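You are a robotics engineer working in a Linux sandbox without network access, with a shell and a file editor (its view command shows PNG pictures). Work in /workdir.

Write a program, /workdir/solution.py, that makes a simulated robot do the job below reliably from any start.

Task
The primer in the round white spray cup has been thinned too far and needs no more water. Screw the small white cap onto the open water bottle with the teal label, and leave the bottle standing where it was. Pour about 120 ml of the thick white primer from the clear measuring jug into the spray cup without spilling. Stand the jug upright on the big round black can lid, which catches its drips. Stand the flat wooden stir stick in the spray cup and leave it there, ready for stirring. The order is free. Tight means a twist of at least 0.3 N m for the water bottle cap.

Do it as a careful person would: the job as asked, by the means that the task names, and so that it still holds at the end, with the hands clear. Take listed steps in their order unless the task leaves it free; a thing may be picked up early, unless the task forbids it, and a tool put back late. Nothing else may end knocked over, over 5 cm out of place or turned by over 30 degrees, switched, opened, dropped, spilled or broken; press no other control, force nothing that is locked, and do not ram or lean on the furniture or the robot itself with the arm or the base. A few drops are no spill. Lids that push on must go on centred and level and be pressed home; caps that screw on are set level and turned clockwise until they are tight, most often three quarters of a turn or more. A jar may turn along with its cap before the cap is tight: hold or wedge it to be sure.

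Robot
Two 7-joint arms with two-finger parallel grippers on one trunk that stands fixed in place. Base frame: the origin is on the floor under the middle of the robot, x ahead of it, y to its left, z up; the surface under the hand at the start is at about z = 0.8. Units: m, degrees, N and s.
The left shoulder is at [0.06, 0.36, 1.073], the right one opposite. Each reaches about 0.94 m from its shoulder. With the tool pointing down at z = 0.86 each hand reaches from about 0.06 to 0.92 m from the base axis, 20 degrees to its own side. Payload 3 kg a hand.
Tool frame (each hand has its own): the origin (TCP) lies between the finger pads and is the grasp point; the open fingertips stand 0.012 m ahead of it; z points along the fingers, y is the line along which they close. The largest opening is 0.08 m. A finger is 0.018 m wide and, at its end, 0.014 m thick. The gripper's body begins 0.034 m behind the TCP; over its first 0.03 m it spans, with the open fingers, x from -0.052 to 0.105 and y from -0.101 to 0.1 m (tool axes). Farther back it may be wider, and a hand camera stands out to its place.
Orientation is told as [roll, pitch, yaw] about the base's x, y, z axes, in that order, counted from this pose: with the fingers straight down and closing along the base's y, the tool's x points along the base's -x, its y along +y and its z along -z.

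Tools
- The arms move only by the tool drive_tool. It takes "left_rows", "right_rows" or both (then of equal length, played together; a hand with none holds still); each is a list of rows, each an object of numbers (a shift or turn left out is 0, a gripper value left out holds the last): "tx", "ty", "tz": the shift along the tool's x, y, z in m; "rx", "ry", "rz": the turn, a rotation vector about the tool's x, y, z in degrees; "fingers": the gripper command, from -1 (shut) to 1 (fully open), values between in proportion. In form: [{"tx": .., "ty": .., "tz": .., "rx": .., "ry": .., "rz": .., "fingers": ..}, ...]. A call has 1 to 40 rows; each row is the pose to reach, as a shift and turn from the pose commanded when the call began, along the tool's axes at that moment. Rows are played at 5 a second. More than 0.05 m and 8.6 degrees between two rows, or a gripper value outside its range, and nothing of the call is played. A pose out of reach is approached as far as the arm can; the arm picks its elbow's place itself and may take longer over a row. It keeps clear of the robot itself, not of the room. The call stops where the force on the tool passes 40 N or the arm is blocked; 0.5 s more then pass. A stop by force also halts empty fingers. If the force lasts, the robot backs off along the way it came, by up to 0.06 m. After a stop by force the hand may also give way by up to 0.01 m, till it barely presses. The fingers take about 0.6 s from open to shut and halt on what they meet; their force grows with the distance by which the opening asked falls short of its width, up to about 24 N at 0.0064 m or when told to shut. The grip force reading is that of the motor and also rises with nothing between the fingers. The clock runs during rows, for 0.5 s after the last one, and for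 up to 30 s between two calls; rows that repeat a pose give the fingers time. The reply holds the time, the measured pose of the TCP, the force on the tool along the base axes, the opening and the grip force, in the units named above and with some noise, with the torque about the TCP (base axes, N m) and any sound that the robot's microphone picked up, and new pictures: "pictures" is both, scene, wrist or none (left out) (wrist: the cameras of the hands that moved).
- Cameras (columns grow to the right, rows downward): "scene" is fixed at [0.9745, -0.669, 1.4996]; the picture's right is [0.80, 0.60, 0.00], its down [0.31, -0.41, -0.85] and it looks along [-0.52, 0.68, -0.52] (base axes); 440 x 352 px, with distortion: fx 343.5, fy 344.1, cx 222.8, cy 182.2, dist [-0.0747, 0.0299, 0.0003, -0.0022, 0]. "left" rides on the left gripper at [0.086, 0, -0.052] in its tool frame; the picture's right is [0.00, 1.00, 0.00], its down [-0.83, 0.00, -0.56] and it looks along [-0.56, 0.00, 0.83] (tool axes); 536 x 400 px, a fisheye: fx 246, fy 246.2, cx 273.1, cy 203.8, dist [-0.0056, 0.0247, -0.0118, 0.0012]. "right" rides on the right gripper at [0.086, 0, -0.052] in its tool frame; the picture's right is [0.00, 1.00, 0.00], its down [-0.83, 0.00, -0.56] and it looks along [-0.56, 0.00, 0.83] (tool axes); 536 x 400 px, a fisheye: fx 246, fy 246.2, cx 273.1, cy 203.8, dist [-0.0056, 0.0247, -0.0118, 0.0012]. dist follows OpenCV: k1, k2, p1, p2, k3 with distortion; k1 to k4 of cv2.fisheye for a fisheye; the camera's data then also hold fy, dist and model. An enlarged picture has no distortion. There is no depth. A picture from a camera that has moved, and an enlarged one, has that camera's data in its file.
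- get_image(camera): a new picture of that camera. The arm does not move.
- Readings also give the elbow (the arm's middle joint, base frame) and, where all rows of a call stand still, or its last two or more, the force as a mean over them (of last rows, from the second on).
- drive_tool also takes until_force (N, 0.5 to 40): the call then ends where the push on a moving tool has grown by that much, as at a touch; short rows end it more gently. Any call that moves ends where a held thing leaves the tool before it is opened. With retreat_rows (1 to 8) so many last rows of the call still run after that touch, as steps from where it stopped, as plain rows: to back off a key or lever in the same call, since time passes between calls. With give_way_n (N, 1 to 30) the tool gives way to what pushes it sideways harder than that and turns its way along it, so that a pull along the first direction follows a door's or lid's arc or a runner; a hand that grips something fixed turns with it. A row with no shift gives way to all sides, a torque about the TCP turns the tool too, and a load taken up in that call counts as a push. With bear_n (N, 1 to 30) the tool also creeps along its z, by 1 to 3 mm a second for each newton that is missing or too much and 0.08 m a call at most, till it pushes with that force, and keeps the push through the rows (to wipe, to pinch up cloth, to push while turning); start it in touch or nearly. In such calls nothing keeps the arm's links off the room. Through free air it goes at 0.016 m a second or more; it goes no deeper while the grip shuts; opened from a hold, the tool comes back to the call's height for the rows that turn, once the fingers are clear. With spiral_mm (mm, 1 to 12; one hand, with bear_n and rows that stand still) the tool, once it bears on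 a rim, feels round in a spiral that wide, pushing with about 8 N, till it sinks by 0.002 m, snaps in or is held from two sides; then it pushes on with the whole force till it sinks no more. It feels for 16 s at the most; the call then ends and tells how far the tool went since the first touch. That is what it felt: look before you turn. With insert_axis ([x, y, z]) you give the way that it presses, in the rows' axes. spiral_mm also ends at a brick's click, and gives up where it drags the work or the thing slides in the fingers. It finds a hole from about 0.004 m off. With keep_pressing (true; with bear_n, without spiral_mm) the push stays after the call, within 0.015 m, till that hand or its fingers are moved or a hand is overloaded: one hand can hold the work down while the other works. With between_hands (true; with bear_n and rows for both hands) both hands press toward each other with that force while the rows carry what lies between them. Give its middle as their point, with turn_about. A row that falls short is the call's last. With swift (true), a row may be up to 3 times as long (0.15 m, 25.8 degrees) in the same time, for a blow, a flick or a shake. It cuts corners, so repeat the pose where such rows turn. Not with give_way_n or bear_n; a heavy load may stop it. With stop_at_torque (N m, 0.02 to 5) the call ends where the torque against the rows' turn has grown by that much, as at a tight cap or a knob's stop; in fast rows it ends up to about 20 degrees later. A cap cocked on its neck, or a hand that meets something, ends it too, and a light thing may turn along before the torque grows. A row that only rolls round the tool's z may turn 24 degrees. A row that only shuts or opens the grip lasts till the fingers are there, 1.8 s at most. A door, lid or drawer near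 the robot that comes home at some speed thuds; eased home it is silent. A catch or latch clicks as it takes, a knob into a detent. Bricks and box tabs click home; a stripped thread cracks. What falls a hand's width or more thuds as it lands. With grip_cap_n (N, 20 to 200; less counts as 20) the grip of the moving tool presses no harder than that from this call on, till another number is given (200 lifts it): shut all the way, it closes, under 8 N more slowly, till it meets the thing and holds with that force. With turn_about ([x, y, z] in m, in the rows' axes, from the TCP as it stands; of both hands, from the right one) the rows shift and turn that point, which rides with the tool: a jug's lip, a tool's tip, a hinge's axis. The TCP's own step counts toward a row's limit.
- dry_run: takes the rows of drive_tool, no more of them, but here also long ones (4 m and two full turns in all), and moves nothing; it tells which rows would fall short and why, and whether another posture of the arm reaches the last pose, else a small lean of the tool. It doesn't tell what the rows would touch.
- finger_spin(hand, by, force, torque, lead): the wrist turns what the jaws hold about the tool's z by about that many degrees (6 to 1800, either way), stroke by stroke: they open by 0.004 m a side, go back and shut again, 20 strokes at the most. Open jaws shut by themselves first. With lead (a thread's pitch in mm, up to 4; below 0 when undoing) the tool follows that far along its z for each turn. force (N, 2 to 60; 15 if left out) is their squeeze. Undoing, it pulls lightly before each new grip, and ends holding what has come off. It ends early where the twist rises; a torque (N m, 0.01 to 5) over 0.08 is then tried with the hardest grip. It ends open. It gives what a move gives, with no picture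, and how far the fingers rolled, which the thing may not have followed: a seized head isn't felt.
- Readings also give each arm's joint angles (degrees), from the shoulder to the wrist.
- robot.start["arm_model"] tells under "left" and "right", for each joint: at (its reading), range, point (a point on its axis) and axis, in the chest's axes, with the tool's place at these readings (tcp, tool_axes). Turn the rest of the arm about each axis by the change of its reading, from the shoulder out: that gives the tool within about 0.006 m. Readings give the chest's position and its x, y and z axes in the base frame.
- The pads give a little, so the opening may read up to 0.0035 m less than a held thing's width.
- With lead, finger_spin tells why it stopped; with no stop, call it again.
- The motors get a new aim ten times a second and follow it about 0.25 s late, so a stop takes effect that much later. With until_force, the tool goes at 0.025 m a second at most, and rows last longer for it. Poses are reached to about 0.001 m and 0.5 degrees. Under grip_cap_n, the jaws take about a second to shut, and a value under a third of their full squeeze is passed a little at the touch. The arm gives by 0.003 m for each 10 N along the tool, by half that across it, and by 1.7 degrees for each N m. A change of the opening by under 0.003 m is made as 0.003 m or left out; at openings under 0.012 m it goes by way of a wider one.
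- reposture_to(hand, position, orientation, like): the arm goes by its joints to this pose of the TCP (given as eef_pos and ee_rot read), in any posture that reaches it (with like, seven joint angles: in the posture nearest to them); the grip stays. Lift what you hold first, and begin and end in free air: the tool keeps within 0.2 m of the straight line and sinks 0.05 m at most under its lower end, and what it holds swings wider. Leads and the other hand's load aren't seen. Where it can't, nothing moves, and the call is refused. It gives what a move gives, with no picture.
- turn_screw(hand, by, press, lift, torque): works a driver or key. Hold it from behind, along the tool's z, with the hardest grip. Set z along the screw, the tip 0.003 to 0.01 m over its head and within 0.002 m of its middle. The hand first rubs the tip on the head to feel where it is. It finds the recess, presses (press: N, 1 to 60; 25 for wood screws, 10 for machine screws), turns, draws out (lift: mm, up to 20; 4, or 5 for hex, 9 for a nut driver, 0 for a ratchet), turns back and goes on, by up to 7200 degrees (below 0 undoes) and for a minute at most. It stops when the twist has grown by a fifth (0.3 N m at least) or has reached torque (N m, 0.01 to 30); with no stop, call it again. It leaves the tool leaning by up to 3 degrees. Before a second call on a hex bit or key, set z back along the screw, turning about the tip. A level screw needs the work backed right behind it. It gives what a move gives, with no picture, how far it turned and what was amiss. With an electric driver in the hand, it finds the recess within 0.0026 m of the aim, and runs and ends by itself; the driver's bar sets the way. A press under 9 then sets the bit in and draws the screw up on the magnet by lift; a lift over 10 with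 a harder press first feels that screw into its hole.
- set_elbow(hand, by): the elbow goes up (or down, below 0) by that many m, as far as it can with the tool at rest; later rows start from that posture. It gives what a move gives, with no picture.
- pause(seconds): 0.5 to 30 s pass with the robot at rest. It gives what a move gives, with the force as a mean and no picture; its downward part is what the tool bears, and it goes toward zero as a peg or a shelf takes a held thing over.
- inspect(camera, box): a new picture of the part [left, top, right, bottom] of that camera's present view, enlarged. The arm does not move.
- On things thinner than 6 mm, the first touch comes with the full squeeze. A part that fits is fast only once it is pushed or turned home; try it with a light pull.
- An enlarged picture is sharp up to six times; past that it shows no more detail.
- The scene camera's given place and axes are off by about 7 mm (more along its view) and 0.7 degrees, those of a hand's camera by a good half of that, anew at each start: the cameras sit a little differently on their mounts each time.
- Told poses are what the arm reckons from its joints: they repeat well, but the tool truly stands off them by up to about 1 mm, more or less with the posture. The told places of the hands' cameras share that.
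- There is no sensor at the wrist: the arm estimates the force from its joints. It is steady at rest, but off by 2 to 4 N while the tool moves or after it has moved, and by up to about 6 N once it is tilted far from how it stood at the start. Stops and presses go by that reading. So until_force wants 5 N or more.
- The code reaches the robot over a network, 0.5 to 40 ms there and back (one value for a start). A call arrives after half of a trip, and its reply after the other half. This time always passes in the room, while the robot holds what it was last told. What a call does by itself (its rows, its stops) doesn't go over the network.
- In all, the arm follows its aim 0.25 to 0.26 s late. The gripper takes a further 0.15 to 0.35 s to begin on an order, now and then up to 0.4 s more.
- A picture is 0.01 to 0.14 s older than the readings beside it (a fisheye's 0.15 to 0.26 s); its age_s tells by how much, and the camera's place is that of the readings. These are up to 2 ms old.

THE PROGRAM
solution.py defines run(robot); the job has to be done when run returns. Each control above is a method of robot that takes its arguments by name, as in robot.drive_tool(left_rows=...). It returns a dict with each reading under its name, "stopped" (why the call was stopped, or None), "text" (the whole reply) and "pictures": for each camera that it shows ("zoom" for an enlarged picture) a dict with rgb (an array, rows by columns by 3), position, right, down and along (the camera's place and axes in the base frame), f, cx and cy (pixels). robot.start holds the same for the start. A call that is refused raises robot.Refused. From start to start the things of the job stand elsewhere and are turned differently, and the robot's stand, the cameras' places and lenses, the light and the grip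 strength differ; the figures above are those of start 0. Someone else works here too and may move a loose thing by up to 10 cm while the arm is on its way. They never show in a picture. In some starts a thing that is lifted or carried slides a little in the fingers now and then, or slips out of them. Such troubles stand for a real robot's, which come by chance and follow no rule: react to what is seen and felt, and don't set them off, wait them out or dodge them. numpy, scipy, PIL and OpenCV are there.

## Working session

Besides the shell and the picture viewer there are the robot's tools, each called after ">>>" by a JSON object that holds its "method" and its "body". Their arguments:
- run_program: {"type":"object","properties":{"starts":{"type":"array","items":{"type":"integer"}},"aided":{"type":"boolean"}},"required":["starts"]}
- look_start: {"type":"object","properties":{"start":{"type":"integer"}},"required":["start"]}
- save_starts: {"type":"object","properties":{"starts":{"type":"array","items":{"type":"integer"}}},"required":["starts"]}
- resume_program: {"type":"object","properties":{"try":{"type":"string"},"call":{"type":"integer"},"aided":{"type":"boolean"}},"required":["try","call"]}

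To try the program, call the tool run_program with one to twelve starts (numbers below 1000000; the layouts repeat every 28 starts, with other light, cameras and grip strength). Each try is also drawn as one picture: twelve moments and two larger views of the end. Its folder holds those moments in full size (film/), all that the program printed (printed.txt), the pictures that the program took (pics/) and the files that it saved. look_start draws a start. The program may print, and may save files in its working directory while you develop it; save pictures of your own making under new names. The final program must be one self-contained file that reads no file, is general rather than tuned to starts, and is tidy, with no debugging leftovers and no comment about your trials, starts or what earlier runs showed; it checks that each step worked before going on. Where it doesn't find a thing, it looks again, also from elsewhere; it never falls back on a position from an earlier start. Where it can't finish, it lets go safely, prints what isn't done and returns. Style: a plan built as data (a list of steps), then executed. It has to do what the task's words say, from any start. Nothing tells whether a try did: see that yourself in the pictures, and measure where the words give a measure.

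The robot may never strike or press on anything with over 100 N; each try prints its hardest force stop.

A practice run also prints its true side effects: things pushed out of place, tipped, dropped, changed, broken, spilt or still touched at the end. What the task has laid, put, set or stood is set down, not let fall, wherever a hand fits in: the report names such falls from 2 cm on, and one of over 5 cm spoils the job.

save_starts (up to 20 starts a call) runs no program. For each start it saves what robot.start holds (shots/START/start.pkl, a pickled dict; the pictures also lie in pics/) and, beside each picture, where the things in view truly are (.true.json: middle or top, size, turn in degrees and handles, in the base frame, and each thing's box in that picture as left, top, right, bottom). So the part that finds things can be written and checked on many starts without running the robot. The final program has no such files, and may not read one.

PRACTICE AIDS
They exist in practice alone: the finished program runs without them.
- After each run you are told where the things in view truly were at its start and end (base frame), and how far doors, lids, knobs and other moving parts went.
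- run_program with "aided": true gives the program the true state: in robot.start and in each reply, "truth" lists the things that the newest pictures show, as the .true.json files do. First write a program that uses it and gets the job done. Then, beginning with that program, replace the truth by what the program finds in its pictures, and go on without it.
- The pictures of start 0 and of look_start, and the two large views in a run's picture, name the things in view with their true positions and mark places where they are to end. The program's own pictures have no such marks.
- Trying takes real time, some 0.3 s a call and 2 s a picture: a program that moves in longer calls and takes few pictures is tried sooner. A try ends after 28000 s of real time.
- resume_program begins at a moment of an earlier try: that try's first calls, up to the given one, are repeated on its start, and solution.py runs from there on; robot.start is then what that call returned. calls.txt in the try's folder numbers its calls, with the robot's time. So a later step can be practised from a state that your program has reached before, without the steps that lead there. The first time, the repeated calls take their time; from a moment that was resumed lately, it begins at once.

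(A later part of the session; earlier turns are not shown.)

```bash
cd /workdir; cat parts/30_find.py
```

```text
# ----------------------------------------------------------------------------- finding things

# Round things as (radius, height) along their outside, from the foot up.
PROFILES = {
    "cup": [(0.0677 - 4.8 * (h - 0.038) ** 2, h) for h in np.linspace(0.002, 0.104, 18)] + [(0.0388, 0.118)],
    "bottle": [(0.027, 0.0), (0.0305, 0.008), (0.031, 0.075), (0.031, 0.125), (0.0295, 0.14), (0.0255, 0.158),
               (0.0165, 0.184), (0.015, 0.202)],
    "jug": [(0.048, 0.003), (0.0512, 0.048)],        # the primer in it, which is all that stands out
    "can": [(0.083, 0.0), (0.084, 0.188)],
    "lid": [(0.084, 0.0), (0.084, 0.007)],
    "cap": [(0.015, 0.0), (0.015, 0.01)],
}
CUP_MOUTH, CUP_FLOOR, CUP_TOP = 0.0322, BENCH + 0.007, BENCH + 0.121
BOTTLE_TOP = BENCH + 0.199
STICK_LENGTH = 0.305
RIM_REST = 0.029                                 # from the cup's axis to a stick that leans flat on its rim
# Half the stick's width along its length, from the painted paddle's tip to the grip's end.
STICK_WIDTHS = [(0.0, 0.014), (0.212, 0.014), (0.232, 0.0108), (0.252, 0.0108), (0.272, 0.014), (0.305, 0.014)]
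JUG_TOP, SPOUT_TIP = 0.145, 0.072
WORK_AREA = ((0.12, 1.02), (-0.62, 0.6))


def silhouette(eye, feet, profile, count):
    """The outlines, seen from `eye`, of a round thing that stands at each of `feet`."""
    r, z = np.transpose(profile)
    feet = np.asarray(feet, float)[..., None, :]
    sight = feet + z.mean() * Z - eye
    distance = np.linalg.norm(sight, axis=-1, keepdims=True)
    sight = sight / distance
    across = unit(np.cross(sight, Z) + 1e-9 * X)
    a = np.radians((np.arange(count) + 0.5) * 360 / count)[:, None]
    around = across * np.cos(a) + np.cross(sight, across) * np.sin(a)
    spread = 0.0
    for _ in range(3):
        normal = around - spread * sight
        level = np.hypot(normal[..., :1], normal[..., 1:2]) + 1e-9
        reach = level * r + normal[..., 2:] * (z - z.mean())
        spread = reach.max(-1, keepdims=True) / distance
    best = reach.argmax(-1)[..., None]
    return feet + normal / level * r[best] * (X + Y) + z[best] * Z


def circle(centre, radius, count=72):
    return np.asarray(centre, float)[..., None, :] + radius * heading(np.arange(count) * 360 / count)


def edge_steps(view, outline, reach, parts=1, closed=True):
    """Log colours just inside and just outside an outline, and the visible length (px) of each piece."""
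    pixels = view.project(outline)
    edge = np.roll(pixels, -1, -2) - pixels
    sense = np.sign((pixels[..., 0] * edge[..., 1] - pixels[..., 1] * edge[..., 0]).sum(-1))
    if not closed:
        pixels, edge = pixels[..., :-1, :], edge[..., :-1, :]
    length = np.linalg.norm(edge, axis=-1) + 1e-9
    out = np.stack([edge[..., 1], -edge[..., 0]], -1) * (sense[..., None] / length)[..., None]
    shares = (np.arange(parts) + 0.5) / parts
    middle = np.concatenate([pixels + s * edge for s in shares], -2)
    out, length = np.concatenate([out] * parts, -2), np.concatenate([length] * parts, -1)
    tones = view.tones(reach)
    seen = view.read(view.clear, middle) > 0
    return view.read(tones, middle - reach * out), view.read(tones, middle + reach * out), length * seen, length


def teal(tone):
    return (tone[..., 1] + tone[..., 2]) / 2 - tone[..., 0]


def whiter(inside, outside):
    neutral = np.exp(-(np.ptp(inside, axis=-1) / 0.45) ** 2)
    return np.tanh((inside - outside)[..., 1:].mean(-1) / 0.25) * neutral


def paler(inside, outside):
    return np.tanh((inside - outside)[..., 1:].mean(-1) / 0.25)


def unlike(inside, outside):
    return np.tanh(np.linalg.norm(inside - outside, axis=-1) / 0.4)


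def darker(inside, outside):
    return np.tanh((outside - inside).mean(-1) / 0.7)


def bluer(inside, outside):
    return np.tanh((teal(inside) - teal(outside)) / 0.3)


def greener(inside, outside):
    return darker(inside, outside) * (0.5 + 0.5 * np.tanh((inside[..., 1] - inside[..., 0]) / 0.15))


CUES = {"cup": whiter, "jug": whiter, "cap": whiter, "lid": darker, "bottle": bluer, "can": greener}


def evidence(views, outline_in, cue, reach, parts=1):
    """How well (-1 to 1) an outline stands out, over the views that show it."""
    total = weight = 0.0
    for view in views:
        inside, outside, seen, length = edge_steps(view, outline_in(view), reach, parts)
        size = np.minimum(length.sum(-1) / parts / 100, 1.5) / length.sum(-1)
        total = total + (cue(inside, outside) * seen).sum(-1) * size
        weight = weight + seen.sum(-1) * size
    return total / (weight + 0.12 * len(views) ** 0.5)


def climb(score, start, steps, tolerance=0.03):
    """The parameters near `start` at which the score peaks, and the score there."""
    start, steps = np.asarray(start, float), np.asarray(steps, float)
    simplex = np.vstack([np.zeros(len(start)), np.eye(len(start))])
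    best = optimize.minimize(lambda v: -score(start + v * steps), simplex[0], method="Nelder-Mead",
                             options={"initial_simplex": simplex, "xatol": tolerance, "fatol": 1e-3})
    return start + best.x * steps, -best.fun


def peaks(scores, places, count, spacing):
    """The best few places that lie at least `spacing` apart."""
    scores, places, found = scores.ravel().copy(), places.reshape(-1, 3), []
    for _ in range(count):
        found.append(places[scores.argmax()])
        scores[np.linalg.norm(places - found[-1], axis=1) < spacing] = -np.inf
    return found


def spot(views, name, area=WORK_AREA, taken=()):
    """The foot of a round thing within an area and its evidence; `taken` lists (place, radius) to leave out."""
    profile, cue = PROFILES[name], CUES[name]
    small, parts = name == "cap", 3 if name in ("bottle", "can") else 1
    step = 0.005 if small else 0.01
    scale = max(1.0, min(v.focal[0] for v in views) / 250)

    def score(feet, count, reach, parts):
        return evidence(views, lambda v: silhouette(v.pose.p, feet, profile, count), cue, reach * scale, parts)

    feet = grid(*area, step)
    scores = score(feet, 6 if small else 12, 2.5 if small else 3.5, 1)
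    for place, radius in taken:
        scores[np.hypot(*np.moveaxis((feet - place)[..., :2], -1, 0)) < radius] = -1
    tries = [climb(lambda xy: score(at(xy, BENCH), 36, 2.0, parts), foot[:2], [step / 2] * 2, 0.1)
             for foot in peaks(scores, feet, 4, 0.03)]
    xy, strength = max(tries, key=lambda t: t[1])
    return Pose(at(xy, BENCH)), strength


def snap(views, outline_in, start, slack, spans=(8, 4, 2, 2), sign=1):
    """Fit an outline to the nearest edges that are brighter inside (darker with sign -1, either with 0).

    `outline_in(view, parameters)` gives its points; `slack` is how far each parameter may be off.
    Returns the parameters and the share of the visible outline that lies on such an edge.
    """
    fit, slack = np.array(start, float), np.asarray(slack, float)
    share = 0.0
    for span in spans:
        offsets = np.arange(-span - 1, span + 1.01, 0.5)
        slopes, misses, weights = [], [], []
        for view in views:
            pixels = view.project(outline_in(view, fit))
            along = np.roll(pixels, -1, 0) - np.roll(pixels, 1, 0)
            sense = np.sign(np.sum(pixels[:, 0] * along[:, 1] - pixels[:, 1] * along[:, 0]))
            out = sense * unit(np.stack([along[:, 1], -along[:, 0]], -1) + 1e-9)
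            probes = pixels[:, None] + offsets[:, None] * out[:, None]
            tone = view.read(view.pale, probes)
            fall = sign * (tone[:, :-2] - tone[:, 2:]) / (tone.mean(1, keepdims=True) + 15)
            if not sign:
                tone = view.read(view.tones(2), probes)
                fall = np.linalg.norm(tone[:, :-2] - tone[:, 2:], axis=-1) / 1.7
            rank = np.arange(len(pixels))
            best = 1 + (fall * np.exp(-0.5 * (offsets[1:-1] / span) ** 2))[:, 1:-1].argmax(1)
            before, peak, after = (fall[rank, best + k] for k in (-1, 0, 1))
            bend = np.minimum(before + after - 2 * peak, -1e-6)
            miss = offsets[1:-1][best] + 0.5 * np.clip(0.5 * (before - after) / bend, -1, 1)
            seen = view.read(view.clear, probes).all(1)
            moved = [view.project(outline_in(view, fit + 0.01 * step)) - pixels for step in np.diag(slack)]
            slopes.append(100 * np.einsum("pnk,nk->np", np.array(moved), out)[seen])
            misses.append(miss[seen])
            weights.append(np.clip(peak[seen] / 0.04 - 0.3, 0, 1))
        slope, miss, weight = (np.concatenate(part) for part in (slopes, misses, weights))
        if len(miss) < 12:
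            return fit, 0.0
        step = np.zeros(len(fit))
        for width in np.geomspace(span, max(0.15 * span, 0.5), 8):
            trust = weight / (1 + ((miss - slope @ step) / width) ** 2) ** 2
            step = np.linalg.solve((slope.T * trust) @ slope + np.eye(len(fit)),
                                   slope.T @ (trust * miss) - (fit - start) / slack)
        fit += step * slack
        share = np.mean((np.abs(miss - slope @ step) < 1.0) & (weight > 0.4))
    return fit, share


def densify(corners, spacing):
    """Points at about this spacing along a closed polygon."""
    corners = np.asarray(corners, float)
    return np.concatenate([np.linspace(a, b, max(1, round(np.linalg.norm(b - a) / spacing)), endpoint=False)
                           for a, b in zip(corners, np.roll(corners, -1, 0))])


def lying(x, y, yaw, z=BENCH):
    return Pose((x, y, z), turn(Z, yaw))


def yaw_of(pose):
    return azimuth(pose.R[:, 0])


STICK_OUTLINE = densify([(x, -w, 0.003) for x, w in STICK_WIDTHS] + [(x, w, 0.003) for x, w in STICK_WIDTHS[::-1]], 0.004)


def spot_stick(views, area=WORK_AREA):
    """The stick on the bench (origin at the paddle's tip, x toward the grip) and its evidence."""
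    step = 0.004
    points = grid(*[(low - 0.16, high + 0.16) for low, high in area], step)
    layers = []
    for view in views:
        rgb, seen = view.sample(points)
        seen &= unit(points - view.pose.p)[..., 2] < -0.45
        layers.append((np.log(blur(rgb[..., 1:].mean(-1), 0.7) + 15), ndimage.binary_erosion(seen, iterations=2)))
    tries = []
    for yaw in range(0, 180, 5):
        along, across = heading(yaw)[:2], heading(yaw + 90)[:2] * 0.024 / step
        line = np.zeros((73, 73), np.float32)
        cv2.line(line, *(tuple(np.rint(36 + k * along[::-1]).astype(int)) for k in (-36, 36)), 1)
        total, count = 0.0, 0.5
        for tone, seen in layers:
            sides = [np.roll(tone, np.rint(k * across).astype(int), (0, 1)) for k in (-1, 1)]
            total, count = total + np.clip(tone - np.maximum(*sides), -0.1, 0.3) * seen, count + seen
        ridge = cv2.filter2D((total / count).astype(np.float32), -1, line / line.sum())[40:-40, 40:-40]
        tries.append((ridge.max(), yaw, points[40:-40, 40:-40].reshape(-1, 3)[ridge.argmax()]))
    tries.sort(key=lambda t: -t[0])
    others = [t for t in tries if abs(wrap(2 * (t[1] - tries[0][1]))) > 40]
    scale = max(1.0, min(v.focal[0] for v in views) / 250)
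    centred = STICK_OUTLINE - STICK_LENGTH / 2 * X

    def score(fit):
        return evidence(views, lambda v: lying(*fit) @ centred, paler, 2.0 * scale)

    starts = [(*(middle + shift * heading(yaw))[:2], yaw)
              for _, yaw, middle in (tries[0], others[0]) for shift in (-0.04, -0.015, 0, 0.015, 0.04)]
    fit, strength = max((climb(score, start, (0.004, 0.004, 2), 0.1) for start in starts), key=lambda t: t[1])
    ends = []
    for end in (1, -1):
        samples = [view.sample(lying(*fit) @ (end * np.linspace(0.03, 0.14, 12)[:, None] * X)) for view in views]
        ends.append(np.median(np.concatenate([woodiness(rgb)[seen] for rgb, seen in samples] + [[0]])))
    return lying(fit[0], fit[1], fit[2] + 180 * (ends[0] < ends[1])) @ Pose(-STICK_LENGTH / 2 * X), strength


def fit_stick(views, guess):
    fit, share = snap(views, lambda v, p: lying(*p) @ STICK_OUTLINE, (*guess.p[:2], yaw_of(guess)), (0.01, 0.01, 3))
    return lying(*fit), share


def fit_held_stick(view, guess):
    """The held stick in the tool's frame, near `guess`; it pivots easily about the line between the fingers."""
    def placed(p):
        pivot = 0.011 * Z
        return Pose(pivot + p[:3], turn(Y, p[3]) @ turn(Z, p[4])) @ Pose(-pivot) @ guess

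    tries = [snap([view], lambda v, p: v.tool @ placed(p) @ STICK_OUTLINE, (0, 0, 0, pitch, 0),
                  (0.004, 0.001, 0.001, 3, 1), (8, 4, 3, 2), 0) for pitch in (0, -3, 3, -7, 7, -12, 12)]
    fit, share = max(tries, key=lambda t: t[1])
    return placed(fit), share


def leaning_stick(cup, way, lean):
    """The stick standing on the cup's floor and leaning on its rim toward the azimuth `way`."""
    rim = Pose(at(cup.p, CUP_TOP) + RIM_REST * heading(way), turn(Z, way) @ turn(Y, lean - 90))
    return rim @ Pose((CUP_FLOOR - CUP_TOP) / math.cos(math.radians(lean)) * X)


def spot_stood_stick(views, cup):
    """The evidence for a stick that rises out of the cup, whichever way it leans."""
    upper = STICK_OUTLINE[STICK_OUTLINE[:, 0] > 0.15][::2]

    def scores(leans):
        outlines = np.array([leaning_stick(cup, *lean) @ upper for lean in leans])
        return evidence(views, lambda v: outlines, unlike, 3.0)

    leans = np.array(list(itertools.product(range(0, 360, 4), np.arange(0, 44, 1.5))))
    return max(climb(lambda lean: scores([lean])[0], start, (3, 1), 0.1)[1] for start in leans[np.argsort(-scores(leans))[:4]])


def fit_round(views, name, guess):
    """The exact foot of a round thing near `guess`."""
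    fit, share = snap(views, lambda v, p: silhouette(v.pose.p, at(p, guess.p[2]), PROFILES[name], 120),
                      guess.p[:2], (0.01, 0.01), (16, 8, 4, 2, 2), -1 if name == "lid" else 1)
    return Pose(at(fit, guess.p[2]), guess.R), share


def fit_cup(view, guess):
    """The cup's foot, by its outline and then by its mouth."""
    cup, share = fit_round([view], "cup", guess)
    fit, _ = snap([view], lambda v, p: circle(at(p, CUP_TOP), CUP_MOUTH, 120), cup.p[:2], (0.002, 0.002), (8, 4, 3, 2), -1)
    return Pose(at(fit, BENCH)), share


def bore(height):
    """The jug's inner radius at this height above its foot."""
    return 0.0482 + 0.066 * height


def fit_primer(view, guess):
    """The jug's foot and the primer's height in it, from a view straight down into the jug."""
    def surface(_, p):
        return circle((p[0], p[1], guess.p[2] + p[2]), bore(p[2]), 180)

    tries = [snap([view], surface, (*guess.p[:2], level), (0.02, 0.02, 0.05), (24, 12, 6, 3, 2))
             for level in (0.025, 0.05, 0.075)]
    fit, share = max(tries, key=lambda t: t[1])
    return at(fit, guess.p[2]), fit[2], share


SPOUT_EDGE = densify([(0.051, -0.0325, JUG_TOP), (0.06, -0.021, JUG_TOP), (0.068, -0.01, JUG_TOP), (SPOUT_TIP, 0, JUG_TOP),
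                      (0.068, 0.01, JUG_TOP), (0.06, 0.021, JUG_TOP), (0.051, 0.0325, JUG_TOP)], 0.002)[:-32]
HANDLE_EDGE = densify([(-0.064, 0.0105, 0.134), (-0.09, 0.0105, 0.132), (-0.099, 0, 0.128), (-0.09, -0.0105, 0.132),
                       (-0.064, -0.0105, 0.134)], 0.002)[:-10]


def fit_spout(view, foot):
    """The azimuth of the jug's spout, by the faint edges of spout and handle, and by how much it beats others."""
    yaws = np.arange(0, 360, 1.0)
    frames = Rotation.from_euler("z", yaws[:, None], degrees=True).as_matrix()
    reach = max(1.0, view.focal[0] / 400)
    scores = 0.0
    for edge in (SPOUT_EDGE, HANDLE_EDGE):
        inside, outside, seen, _ = edge_steps(view, foot + np.einsum("aij,nj->ani", frames, edge), reach, closed=False)
        contrast = np.tanh(np.abs(inside - outside).mean(-1) / 0.15)
        scores = scores + (contrast * seen).sum(-1) / (seen.sum(-1) + 10)
    scores = ndimage.gaussian_filter1d(scores, 1.0, mode="wrap")
    best = yaws[scores.argmax()]
    return best, scores.max() - scores[np.abs(wrap(yaws - best)) > 25].max()


def fit_neck(view, guess, squeeze=X):
    """The bottle's foot, by the dark ring of its open neck seen from above; a grip along `squeeze` makes it oval."""
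    def ring(centre, radius, oval, count):
        spokes = circle((0, 0, 0), radius, count)
        return np.asarray(centre)[..., None, :] + spokes * (1 + oval / 2) - 1.5 * oval * np.outer(spokes @ squeeze, squeeze)

    x, y = guess.p[:2]
    centres = grid((x - 0.012, x + 0.012), (y - 0.012, y + 0.012), 0.0005, BOTTLE_TOP).reshape(-1, 3)
    tries = []
    for oval in (0, 0.04, 0.08, 0.12):
        inside, line, outside = (np.log(view.read(view.pale, view.project(ring(centres, r, oval, 24))) + 15)
                                 for r in (0.0104, 0.0121, 0.0138))
        dark = (np.tanh((inside - line) / 0.2) + np.tanh((outside - line) / 0.2)).mean(-1)
        tries.append((dark.max(), (*centres[dark.argmax(), :2], 0.0114, oval)))
    fit, share = snap([view], lambda v, p: ring(at(p, BOTTLE_TOP), p[2], p[3], 90), max(tries)[1],
                      (0.002, 0.002, 0.0004, 0.04), (8, 6, 4, 2))
    return Pose(at(fit, BENCH)), share


def fit_held_cap(views):
    """The middle of the held cap's open end in the tool's frame, as seen by that hand's camera."""
    def outline(view, p):
        cap = view.tool @ Pose(p, DOWN)
        return cap @ silhouette(cap.inverse() @ view.pose.p, (0, 0, 0), PROFILES["cap"], 120)

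    tries = [snap(views, outline, (0, 0, depth), (0.003, 0.001, 0.003), (20, 10, 5, 3)) for depth in (0.010, 0.013, 0.016, 0.019)]
    return max(tries, key=lambda t: t[1])


def refit(view, name, guess):
    """Where a view shows a thing that is expected at `guess`, and the share of its outline found there."""
    if name == "jug":
        foot, _, share = fit_primer(view, guess)
        return Pose(foot, guess.R), share
    return fit_stick([view], guess) if name == "stick" else fit_round([view], name, guess)
```

```bash
cd /workdir; cat parts/50_rig.py parts/60_bench.py
```

```text
# ----------------------------------------------------------------------------- the robot

class Rig:
    """The robot with its latest readings, moved by poses in the base frame."""

    def __init__(self, robot):
        self.robot, self.state = robot, robot.start
        self.mount = {hand: np.zeros(6) for hand in SIDES}
        self.lens = {hand: View(robot.start["pictures"][hand], self.tool(hand)) for hand in SIDES}
        chest = Pose(robot.start["chest position"], np.transpose(robot.start["chest axes"]))
        self.arms = {hand: Arm(robot.start["arm_model"][hand], chest) for hand in SIDES}

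    def call(self, name, **arguments):
        try:
            reply = getattr(self.robot, name)(**arguments)
        except self.robot.Refused as refusal:
            raise Trouble(f"{name} was refused: {refusal}") from refusal
        if "left_eef_pos" in reply:
            self.state = reply
        return reply

    def tool(self, hand):
        angles = Rotation.from_euler("xyz", self.state[f"{hand}_ee_rot"], degrees=True)
        return Pose(self.state[f"{hand}_eef_pos"], angles.as_matrix() @ DOWN)

    def opening(self, hand):
        return self.state[f"{hand}_width"]

    def joints(self, hand):
        return np.radians(self.state[f"{hand}_joint angles"])

    def rows(self, hand, poses, opening=None):
        now, rows, last = self.tool(hand), [], np.zeros(3)
        for pose in poses:
            short = now.turn_to(pose)
            around = short - 360 * short / max(np.linalg.norm(short), 1e-9)       # the same turn, the other way round
            last = min(short, around, key=lambda rotation: np.linalg.norm(rotation - last))
            values = (*((pose.p - now.p) @ now.R), *last)
            rows.append(dict(zip(("tx", "ty", "tz", "rx", "ry", "rz"), map(float, values))))
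            if opening is not None:
                rows[-1]["fingers"] = float(np.clip(opening / 0.04 - 1, -1, 1))
        return rows

    def can_follow(self, hand, waypoints):
        reply = self.call("dry_run", **{f"{hand}_rows": self.rows(hand, waypoints[:40])})
        return not any("fall short" in key for key in reply)

    def follow(self, paths, pace=1.0, opening=None, settle=2, **options):
        """Lead each hand through its waypoints; returns why the move stopped early, or None."""
        steps = {hand: paced(self.tool(hand), waypoints, pace) for hand, waypoints in paths.items()}
        total = max(1, settle + max(map(len, steps.values())))
        for hand, poses in steps.items():
            poses += [paths[hand][-1]] * (total - len(poses))
        for first in range(0, total, 40):
            rows = {f"{hand}_rows": self.rows(hand, poses[first:first + 40], opening) for hand, poses in steps.items()}
            stopped = self.call("drive_tool", **rows, **options)["stopped"]
            if stopped:
                return stopped
        return None

    def move(self, hand, waypoints, **options):
        """Follow the waypoints and check that the hand got there."""
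        stopped = self.follow({hand: waypoints}, **options)
        shift, angle = self.tool(hand).gap(waypoints[-1])
        if stopped or shift > 0.006 or angle > 3:
            raise Trouble(f"the {hand} hand ended {shift:.3f} m and {angle:.0f} degrees off its goal: {stopped}")

    def grip(self, hand, opening):
        """Drive the fingers to this opening; returns the opening they reach."""
        self.call("drive_tool", **{f"{hand}_rows": self.rows(hand, [self.tool(hand)] * 3, opening)})
        return self.opening(hand)

    def view(self, hand, picture):
        return View(picture, self.tool(hand), self.opening(hand), self.mount[hand])

    def look(self, hand):
        return self.view(hand, self.call("get_image", camera=hand)["pictures"][hand])

    def zoom(self, hand, centre, radius):
        """An enlarged picture of a ball of this radius."""
        lens = self.lens[hand]
        ball = centre + radius * np.concatenate([np.eye(3), -np.eye(3), unit(list(itertools.product((-1, 1), repeat=3)))])
        pixels = lens.project(lens.tool @ self.tool(hand).inverse() @ ball)
        size = np.array(lens.rgb.shape[1::-1])
        side = np.clip(np.ptp(pixels, axis=0).max(), 60, 300)
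        corner = np.clip((pixels.min(0) + pixels.max(0) - side) / 2, 0, size - side)
        box = [int(v) for v in (*corner, *(corner + side))]
        return self.view(hand, self.call("inspect", camera=hand, box=box)["pictures"]["zoom"])


# ----------------------------------------------------------------------------- the bench

SURVEY = [((0.46, 0.20, 1.14), 0, -34), ((0.60, 0.22, 1.17), 0, 0),       # the left hand's place, yaw and lean
          ((0.50, 0.25, 1.15), -80, 0), ((0.55, 0.25, 1.15), -165, 0)]
SURVEY_SHIFTS = [(0, 0, 0), (-0.08, 0.1, 0.03), (0.06, -0.03, 0.05)]
LEAST_EVIDENCE = {"cup": 0.42, "jug": 0.5, "lid": 0.45, "bottle": 0.28, "stick": 0.55, "cap": 0.4, "can": 0.12}
# For the last look before a thing is touched: the least share of its outline, and how far off it may seem.
STILL_THERE = {"jug": (0.5, 0.006), "cap": (0.35, 0.004), "stick": (0.55, 0.006), "cup": (0.35, 0.02), "lid": (0.3, 0.025)}
FINGERTIP = 0.0128                               # the TCP's height with the fingertips just over a surface
OPEN_HAND = hand_points(0.08)

# What a hand holds, where that stood, the tool's pose as it took it, and the points of both in the tool's frame.
Hold = namedtuple("Hold", "name stood grasp load")


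def strain(hand, *tools):
    """A cost that grows as the arm nears its full stretch or the wrist the end of its travel."""
    cost = 0.0
    for tool in tools:
        reach, roll = spare_reach(hand, tool), abs(wrist_roll(hand, tool)[1])
        if reach < 0.004 or roll > 170:
            return math.inf
        cost = max(cost, max(0.0, 1 - reach / 0.07) ** 2 + max(0.0, roll / 110 - 1))
    return cost


def crowding(gap, least, ample):
    """A cost for a clearance: none from `ample` on, unbearable under `least`."""
    return math.inf if gap < least else max(0.0, (ample - gap) / (ample - least))


def nearest_hand(place):
    return min(SIDES, key=lambda hand: apart(shoulder(hand), place))


class Bench:
    """What is known of the things on the bench, and how the hands get about over it."""

    def __init__(self, robot):
        self.rig = Rig(robot)
        self.things, self.held, self.doubted, self.rest_joints = {}, {}, {}, {}
        self.views, self.surveys = [], 0
        self.calibrated = dict.fromkeys(SIDES, False)

    def rehearse(self, hand, waypoints, beside=None):
        """The cost of a way for the arm's links and joints, and the joints at its end.

        `beside` gives the other arm's joints, if they will differ from what they are now.
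        """
        arm, trail = self.rig.arms[hand], [self.rig.joints(hand)]
        for pose in paced(self.rig.tool(hand), waypoints, 2.0):
            trail.append(arm.track(trail[-1], pose))
            if trail[-1] is None:
                return math.inf, None
        balls = np.array([arm.balls(joints) for joints in trail])
        other = self.rig.arms[OTHER[hand]].balls(self.rig.joints(OTHER[hand]) if beside is None else beside)
        between = np.linalg.norm(balls[..., None, :3] - other[:, :3], axis=-1) - balls[..., 3:] - other[:, 3]
        room = [min(clearance(self.things, links), (links[:, 2] - links[:, 3]).min() - BENCH)
                for links in balls[:, :-len(HAND_BALLS)]]
        slack = np.degrees(np.minimum(trail - arm.low, arm.high - trail).min(1))
        cost = 0.0
        for gaps, least, ample in ((room, 0.008, 0.05), (between.min((1, 2)), 0.015, 0.07), (slack, -1, 12)):
            cost += crowding(min(gaps), min(least, gaps[0] - 0.003), ample)       # a tight spot may always be left
        return cost, trail[-1]

    def choose(self, options, way_of, what, further=None):
        """The cheapest of the options (cost, hand, ...) whose way, `way_of(hand, ...)`, passes rehearsal and dry run."""
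        queue = sorted((option[0], False, rank) for rank, option in enumerate(options) if option[0] < math.inf)[:300]
        dry_runs = 0
        while queue and dry_runs < 25:
            cost, rehearsed, rank = heapq.heappop(queue)
            _, *option = options[rank]
            if rehearsed:
                dry_runs += 1
                if self.rig.can_follow(option[0], way_of(*option)):
                    return option
                continue
            extra, joints = self.rehearse(option[0], way_of(*option))
            if extra < math.inf and further:
                extra += further(joints)
            if extra < math.inf:
                heapq.heappush(queue, (cost + extra, True, rank))
        raise Trouble(f"no hand finds a way to {what}")

    def way_to(self, hand, goal, load=None, start=None):
        """Waypoints that go up, across above everything on the bench, and down to the goal."""
        if load is None:
            load = self.held[hand].load if hand in self.held else OPEN_HAND
        floor = BENCH + 0.022 + max(height for name in ("bottle", *self.things) for _, _, height in BULK[name])
        first, last = (raised(pose, load, floor) for pose in (start or self.rig.tool(hand), goal))
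        return [first] + [raised(pose, load, floor) for pose in sweep(hand, first, last)] + [goal]

    def turning(self, hand, goal):
        """A small cost for rolling the wrist from where it is to this pose."""
        return abs(wrist_roll(hand, goal)[0] - wrist_roll(hand, self.rig.tool(hand))[0]) / 300

    def is_resting(self, hand):
        return apart(self.rig.tool(hand).p, rest_pose(hand).p) < 0.01

    def park(self, *hands):
        """Take these hands to their places of rest, with the arms in their usual posture."""
        rig = self.rig
        for hand in hands:
            rest = rest_pose(hand)
            if not self.is_resting(hand):
                way = self.way_to(hand, rest)
                rig.follow({hand: way if self.rehearse(hand, way)[1] is not None else [way[0] + 0.08 * Z]}, settle=0)
            like = self.rest_joints.setdefault(hand, rig.joints(hand))
            if not self.is_resting(hand) or np.degrees(np.abs(rig.joints(hand) - like).max()) > 25:
                rig.call("reposture_to", hand=hand, position=rest.p.tolist(), orientation=[0, 0, 0],
                         like=np.degrees(like).tolist())

    # ------------------------------------------------------------------------- looking

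    def survey(self):
        """Look over the whole bench with the free hands, each time from other places, and note where things are."""
        rig, views = self.rig, {hand: [] for hand in SIDES if hand not in self.held}
        shift = SURVEY_SHIFTS[self.surveys % len(SURVEY_SHIFTS)]
        if self.surveys:
            self.park(*views)
        self.surveys += 1
        for place, yaw, lean in SURVEY:
            goals = {hand: Pose(np.add(place, shift) * (1, SIDES[hand], 1), tool_axes(SIDES[hand] * yaw, lean))
                     for hand in views}
            rig.follow({hand: sweep(hand, rig.tool(hand), goal) for hand, goal in goals.items()},
                       opening=0.08, pictures="wrist")
            for hand in views:
                views[hand].append(rig.view(hand, rig.state["pictures"][hand]))
        rig.follow({hand: sweep(hand, rig.tool(hand), rest_pose(hand)) for hand in views}, settle=0)
        self.park(*views)
        for hand in views:
            if not self.calibrated[hand]:
                rig.mount[hand], self.calibrated[hand] = calibrate(views[hand])
        self.views = list(itertools.chain(*views.values()))
        self.note_things()

    def note_things(self):
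        """Find the things in the survey's views; what one hand alone fails to see is taken to be still there."""
        known, carried = self.things, [hold.name for hold in self.held.values()]
        self.things = {name: pose for name, pose in known.items() if name not in LEAST_EVIDENCE}
        for name in (name for name in LEAST_EVIDENCE if name not in carried):
            pose, strength = self.search(name)
            if strength >= LEAST_EVIDENCE[name]:
                unmoved = name in known and name != "stick" and apart(known[name].p, pose.p) < 0.01
                self.things[name] = known[name] if unmoved else pose
            elif carried and name in known:
                self.things[name] = known[name]

    def search(self, name):
        if name == "stick":
            return spot_stick(self.views)
        taken = [(pose @ (offset * X), radius + 0.01) for other, pose in self.things.items()
                 if other in LEAST_EVIDENCE and {other, name} != {"jug", "lid"} for offset, radius, _ in BULK[other]]
        return spot(self.views, name, ((0.5, 1.3), WORK_AREA[1]) if name == "can" else WORK_AREA, taken)

    def need(self, *names):
        """Make sure that these things have been found."""
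        for _ in SURVEY_SHIFTS:
            if any(name not in self.things for name in names):
                self.survey()
        for name in names:
            expect(name in self.things, f"the {name} is nowhere to be seen")

    def hover(self, hand, place, height, lean=-18):
        """Bring the hand's camera straight above a place."""
        options = []
        for yaw in range(0, 360, 15):
            axes = tool_axes(yaw, lean)
            pose = Pose(at(place, height) - axes @ CAMERA, axes)
            cost = crowding(clearance(self.things, pose @ OPEN_HAND), 0.01, 0.02)
            options.append((cost + strain(hand, pose) + self.turning(hand, pose), hand, pose))
        _, pose = self.choose(options, self.way_to, "look down on its work")
        self.rig.move(hand, self.way_to(hand, pose))

    def watch(self, hand, centre, radius):
        """An enlarged picture of a place, from a resting hand that is turned toward it."""
        rest = rest_pose(hand).p
        slant = math.degrees(math.atan2(apart(centre, rest), rest[2] - centre[2]))
        goal = Pose(rest, tool_axes(azimuth(centre - rest), slant - 20))
        self.rig.follow({hand: sweep(hand, self.rig.tool(hand), goal)}, opening=0.08)
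        return self.rig.zoom(hand, centre, radius)

    def confirm(self, name, view):
        """Check that nobody has moved a thing, unless it was doubted before and then found at the same place."""
        known, (least, slack) = self.things[name], STILL_THERE[name]
        if name in self.doubted and apart(self.doubted[name].p, known.p) < slack:
            return
        found, share = refit(view, name, known)
        if share < least or apart(found.p, known.p) > slack:
            self.doubted[name] = known
            raise Trouble(f"the {name} no longer shows where it was")

    def examine_cup(self):
        self.need("cup")
        cup = self.things["cup"]
        hand = nearest_hand(cup.p)
        self.park(OTHER[hand])
        way = at(cup.p - shoulder(hand), 0)
        place = shoulder(hand) + unit(way) * min(np.linalg.norm(way) - 0.06, 0.72)
        self.rig.move(hand, self.way_to(hand, Pose(at(place, 1.1), tool_axes(azimuth(way)))))
        found, share = fit_cup(self.rig.zoom(hand, cup.p + 0.06 * Z, 0.1), cup)
        expect(share > 0.3, "the cup is not where it was")
        self.things["cup"] = found

    def is_bare(self, place):
        """Whether the last survey showed plain wood around this place."""
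        samples = [view.sample(circle(at(place, BENCH), 0.03, 16)) for view in self.views]
        return np.mean(np.concatenate([woodiness(rgb)[seen] > 0.15 for rgb, seen in samples] + [[0]])) > 0.75

    # ------------------------------------------------------------------------- taking and leaving

    def take(self, hand, name, widths, body):
        """Shut the fingers on a thing, whose points `body` gives in its own frame, and lift it a little."""
        rig = self.rig
        width, tool = rig.grip(hand, 0.0), rig.tool(hand)
        expect(widths[0] < width < widths[1], f"the fingers shut to {width:.4f} m, which is not the {name}")
        stood = self.things.pop(name)
        load = np.concatenate([hand_points(width + 0.02), tool.inverse() @ stood @ body])
        self.held[hand] = Hold(name, stood, tool, load)
        rig.move(hand, [tool + 0.03 * Z], pace=0.25)
        expect(self.carries(hand), f"the {name} has slipped out of the fingers")

    def carries(self, hand):
        hold = self.held.get(hand)
        return bool(hold) and self.rig.opening(hand) > 0.002 and self.rig.tool(hand).gap(hold.grasp)[0] > 0.003

    def lower(self, hand, goal, beyond=0.0):
        """Lower the hand gently to this pose and so far beyond, or until it touches down."""
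        self.rig.follow({hand: [goal + -beyond * Z]}, pace=0.035, until_force=5)

    def release(self, hand):
        """Open the fingers gently and draw them back."""
        rig, width = self.rig, self.rig.opening(hand)
        for more in (0.003, 0.007, 0.011, 0.025):
            rig.grip(hand, width + more)
        self.held.pop(hand, None)
        rig.follow({hand: [rig.tool(hand) @ Pose(-0.06 * Z)]}, pace=0.3, settle=0)

    def put_down(self, hand, room=0.0):
        """Set what the hand carries on a free place near its old one, if possible with this much room to tall things."""
        hold, here, options = self.held[hand], self.rig.tool(hand), []

        def gap(poses):
            return min(clearance(self.things, pose @ hold.load) for pose in poses)

        for far, way in [(0, 0), *itertools.product((0.04, 0.07, 0.1, 0.15, 0.2), range(0, 360, 20))]:
            goal = hold.grasp + far * heading(way)
            if not far or self.is_bare(goal.p):
                above = goal + 0.02 * Z
                cramped = max(0.0, room - clearance(self.things, at(goal.p, BENCH)[None], ["stick", "lid"]))
                cost = 3 * far + 10 * cramped + min(crowding(gap([goal, goal + 0.05 * Z]), 0.004, 0.025), 20)
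                options.append((cost + 2, hand, self.way_to(hand, above), goal))
                if here.gap(hold.grasp)[0] < 0.05:
                    options.append((cost + crowding(gap(paced(here, [above], 0.5)), 0.003, 0.02), hand, [above], goal))

        def way_of(hand, waypoints, goal):
            again = Pose(goal.p, tool_axes(wrist_roll(hand, goal)[0]))       # it is to be taken again from there
            return waypoints + [goal] + self.way_to(hand, again, start=goal)

        _, _, waypoints, goal = options[0]
        with contextlib.suppress(Trouble):
            _, waypoints, goal = self.choose(options, way_of, "a free place")
        if not self.rig.follow({hand: waypoints}, pace=0.4):
            self.lower(hand, goal, 0.01 if hold.name == "jug" else 0.0)
            self.things[hold.name] = hold.stood + (goal.p - hold.grasp.p)
        self.release(hand)

    def clear_hands(self):
        """Let go, set down whatever is still carried, and take both hands to rest."""
        rig = self.rig
        for hand in sorted(SIDES, key=lambda hand: -rig.tool(hand).p[2]):
            if self.carries(hand):
                aside = Pose(rest_pose(hand).p, self.held[hand].grasp.R)
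                rig.follow({hand: self.way_to(hand, Pose(aside.p, turn(Z, -wrist_roll(hand, aside)[1]) @ aside.R))}, pace=0.6)
            if not self.carries(hand) and (hand in self.held or not self.is_resting(hand)):
                self.release(hand)
                self.park(hand)
        for hand in list(self.held):
            self.survey()
            self.put_down(hand)
            self.park(hand)
```

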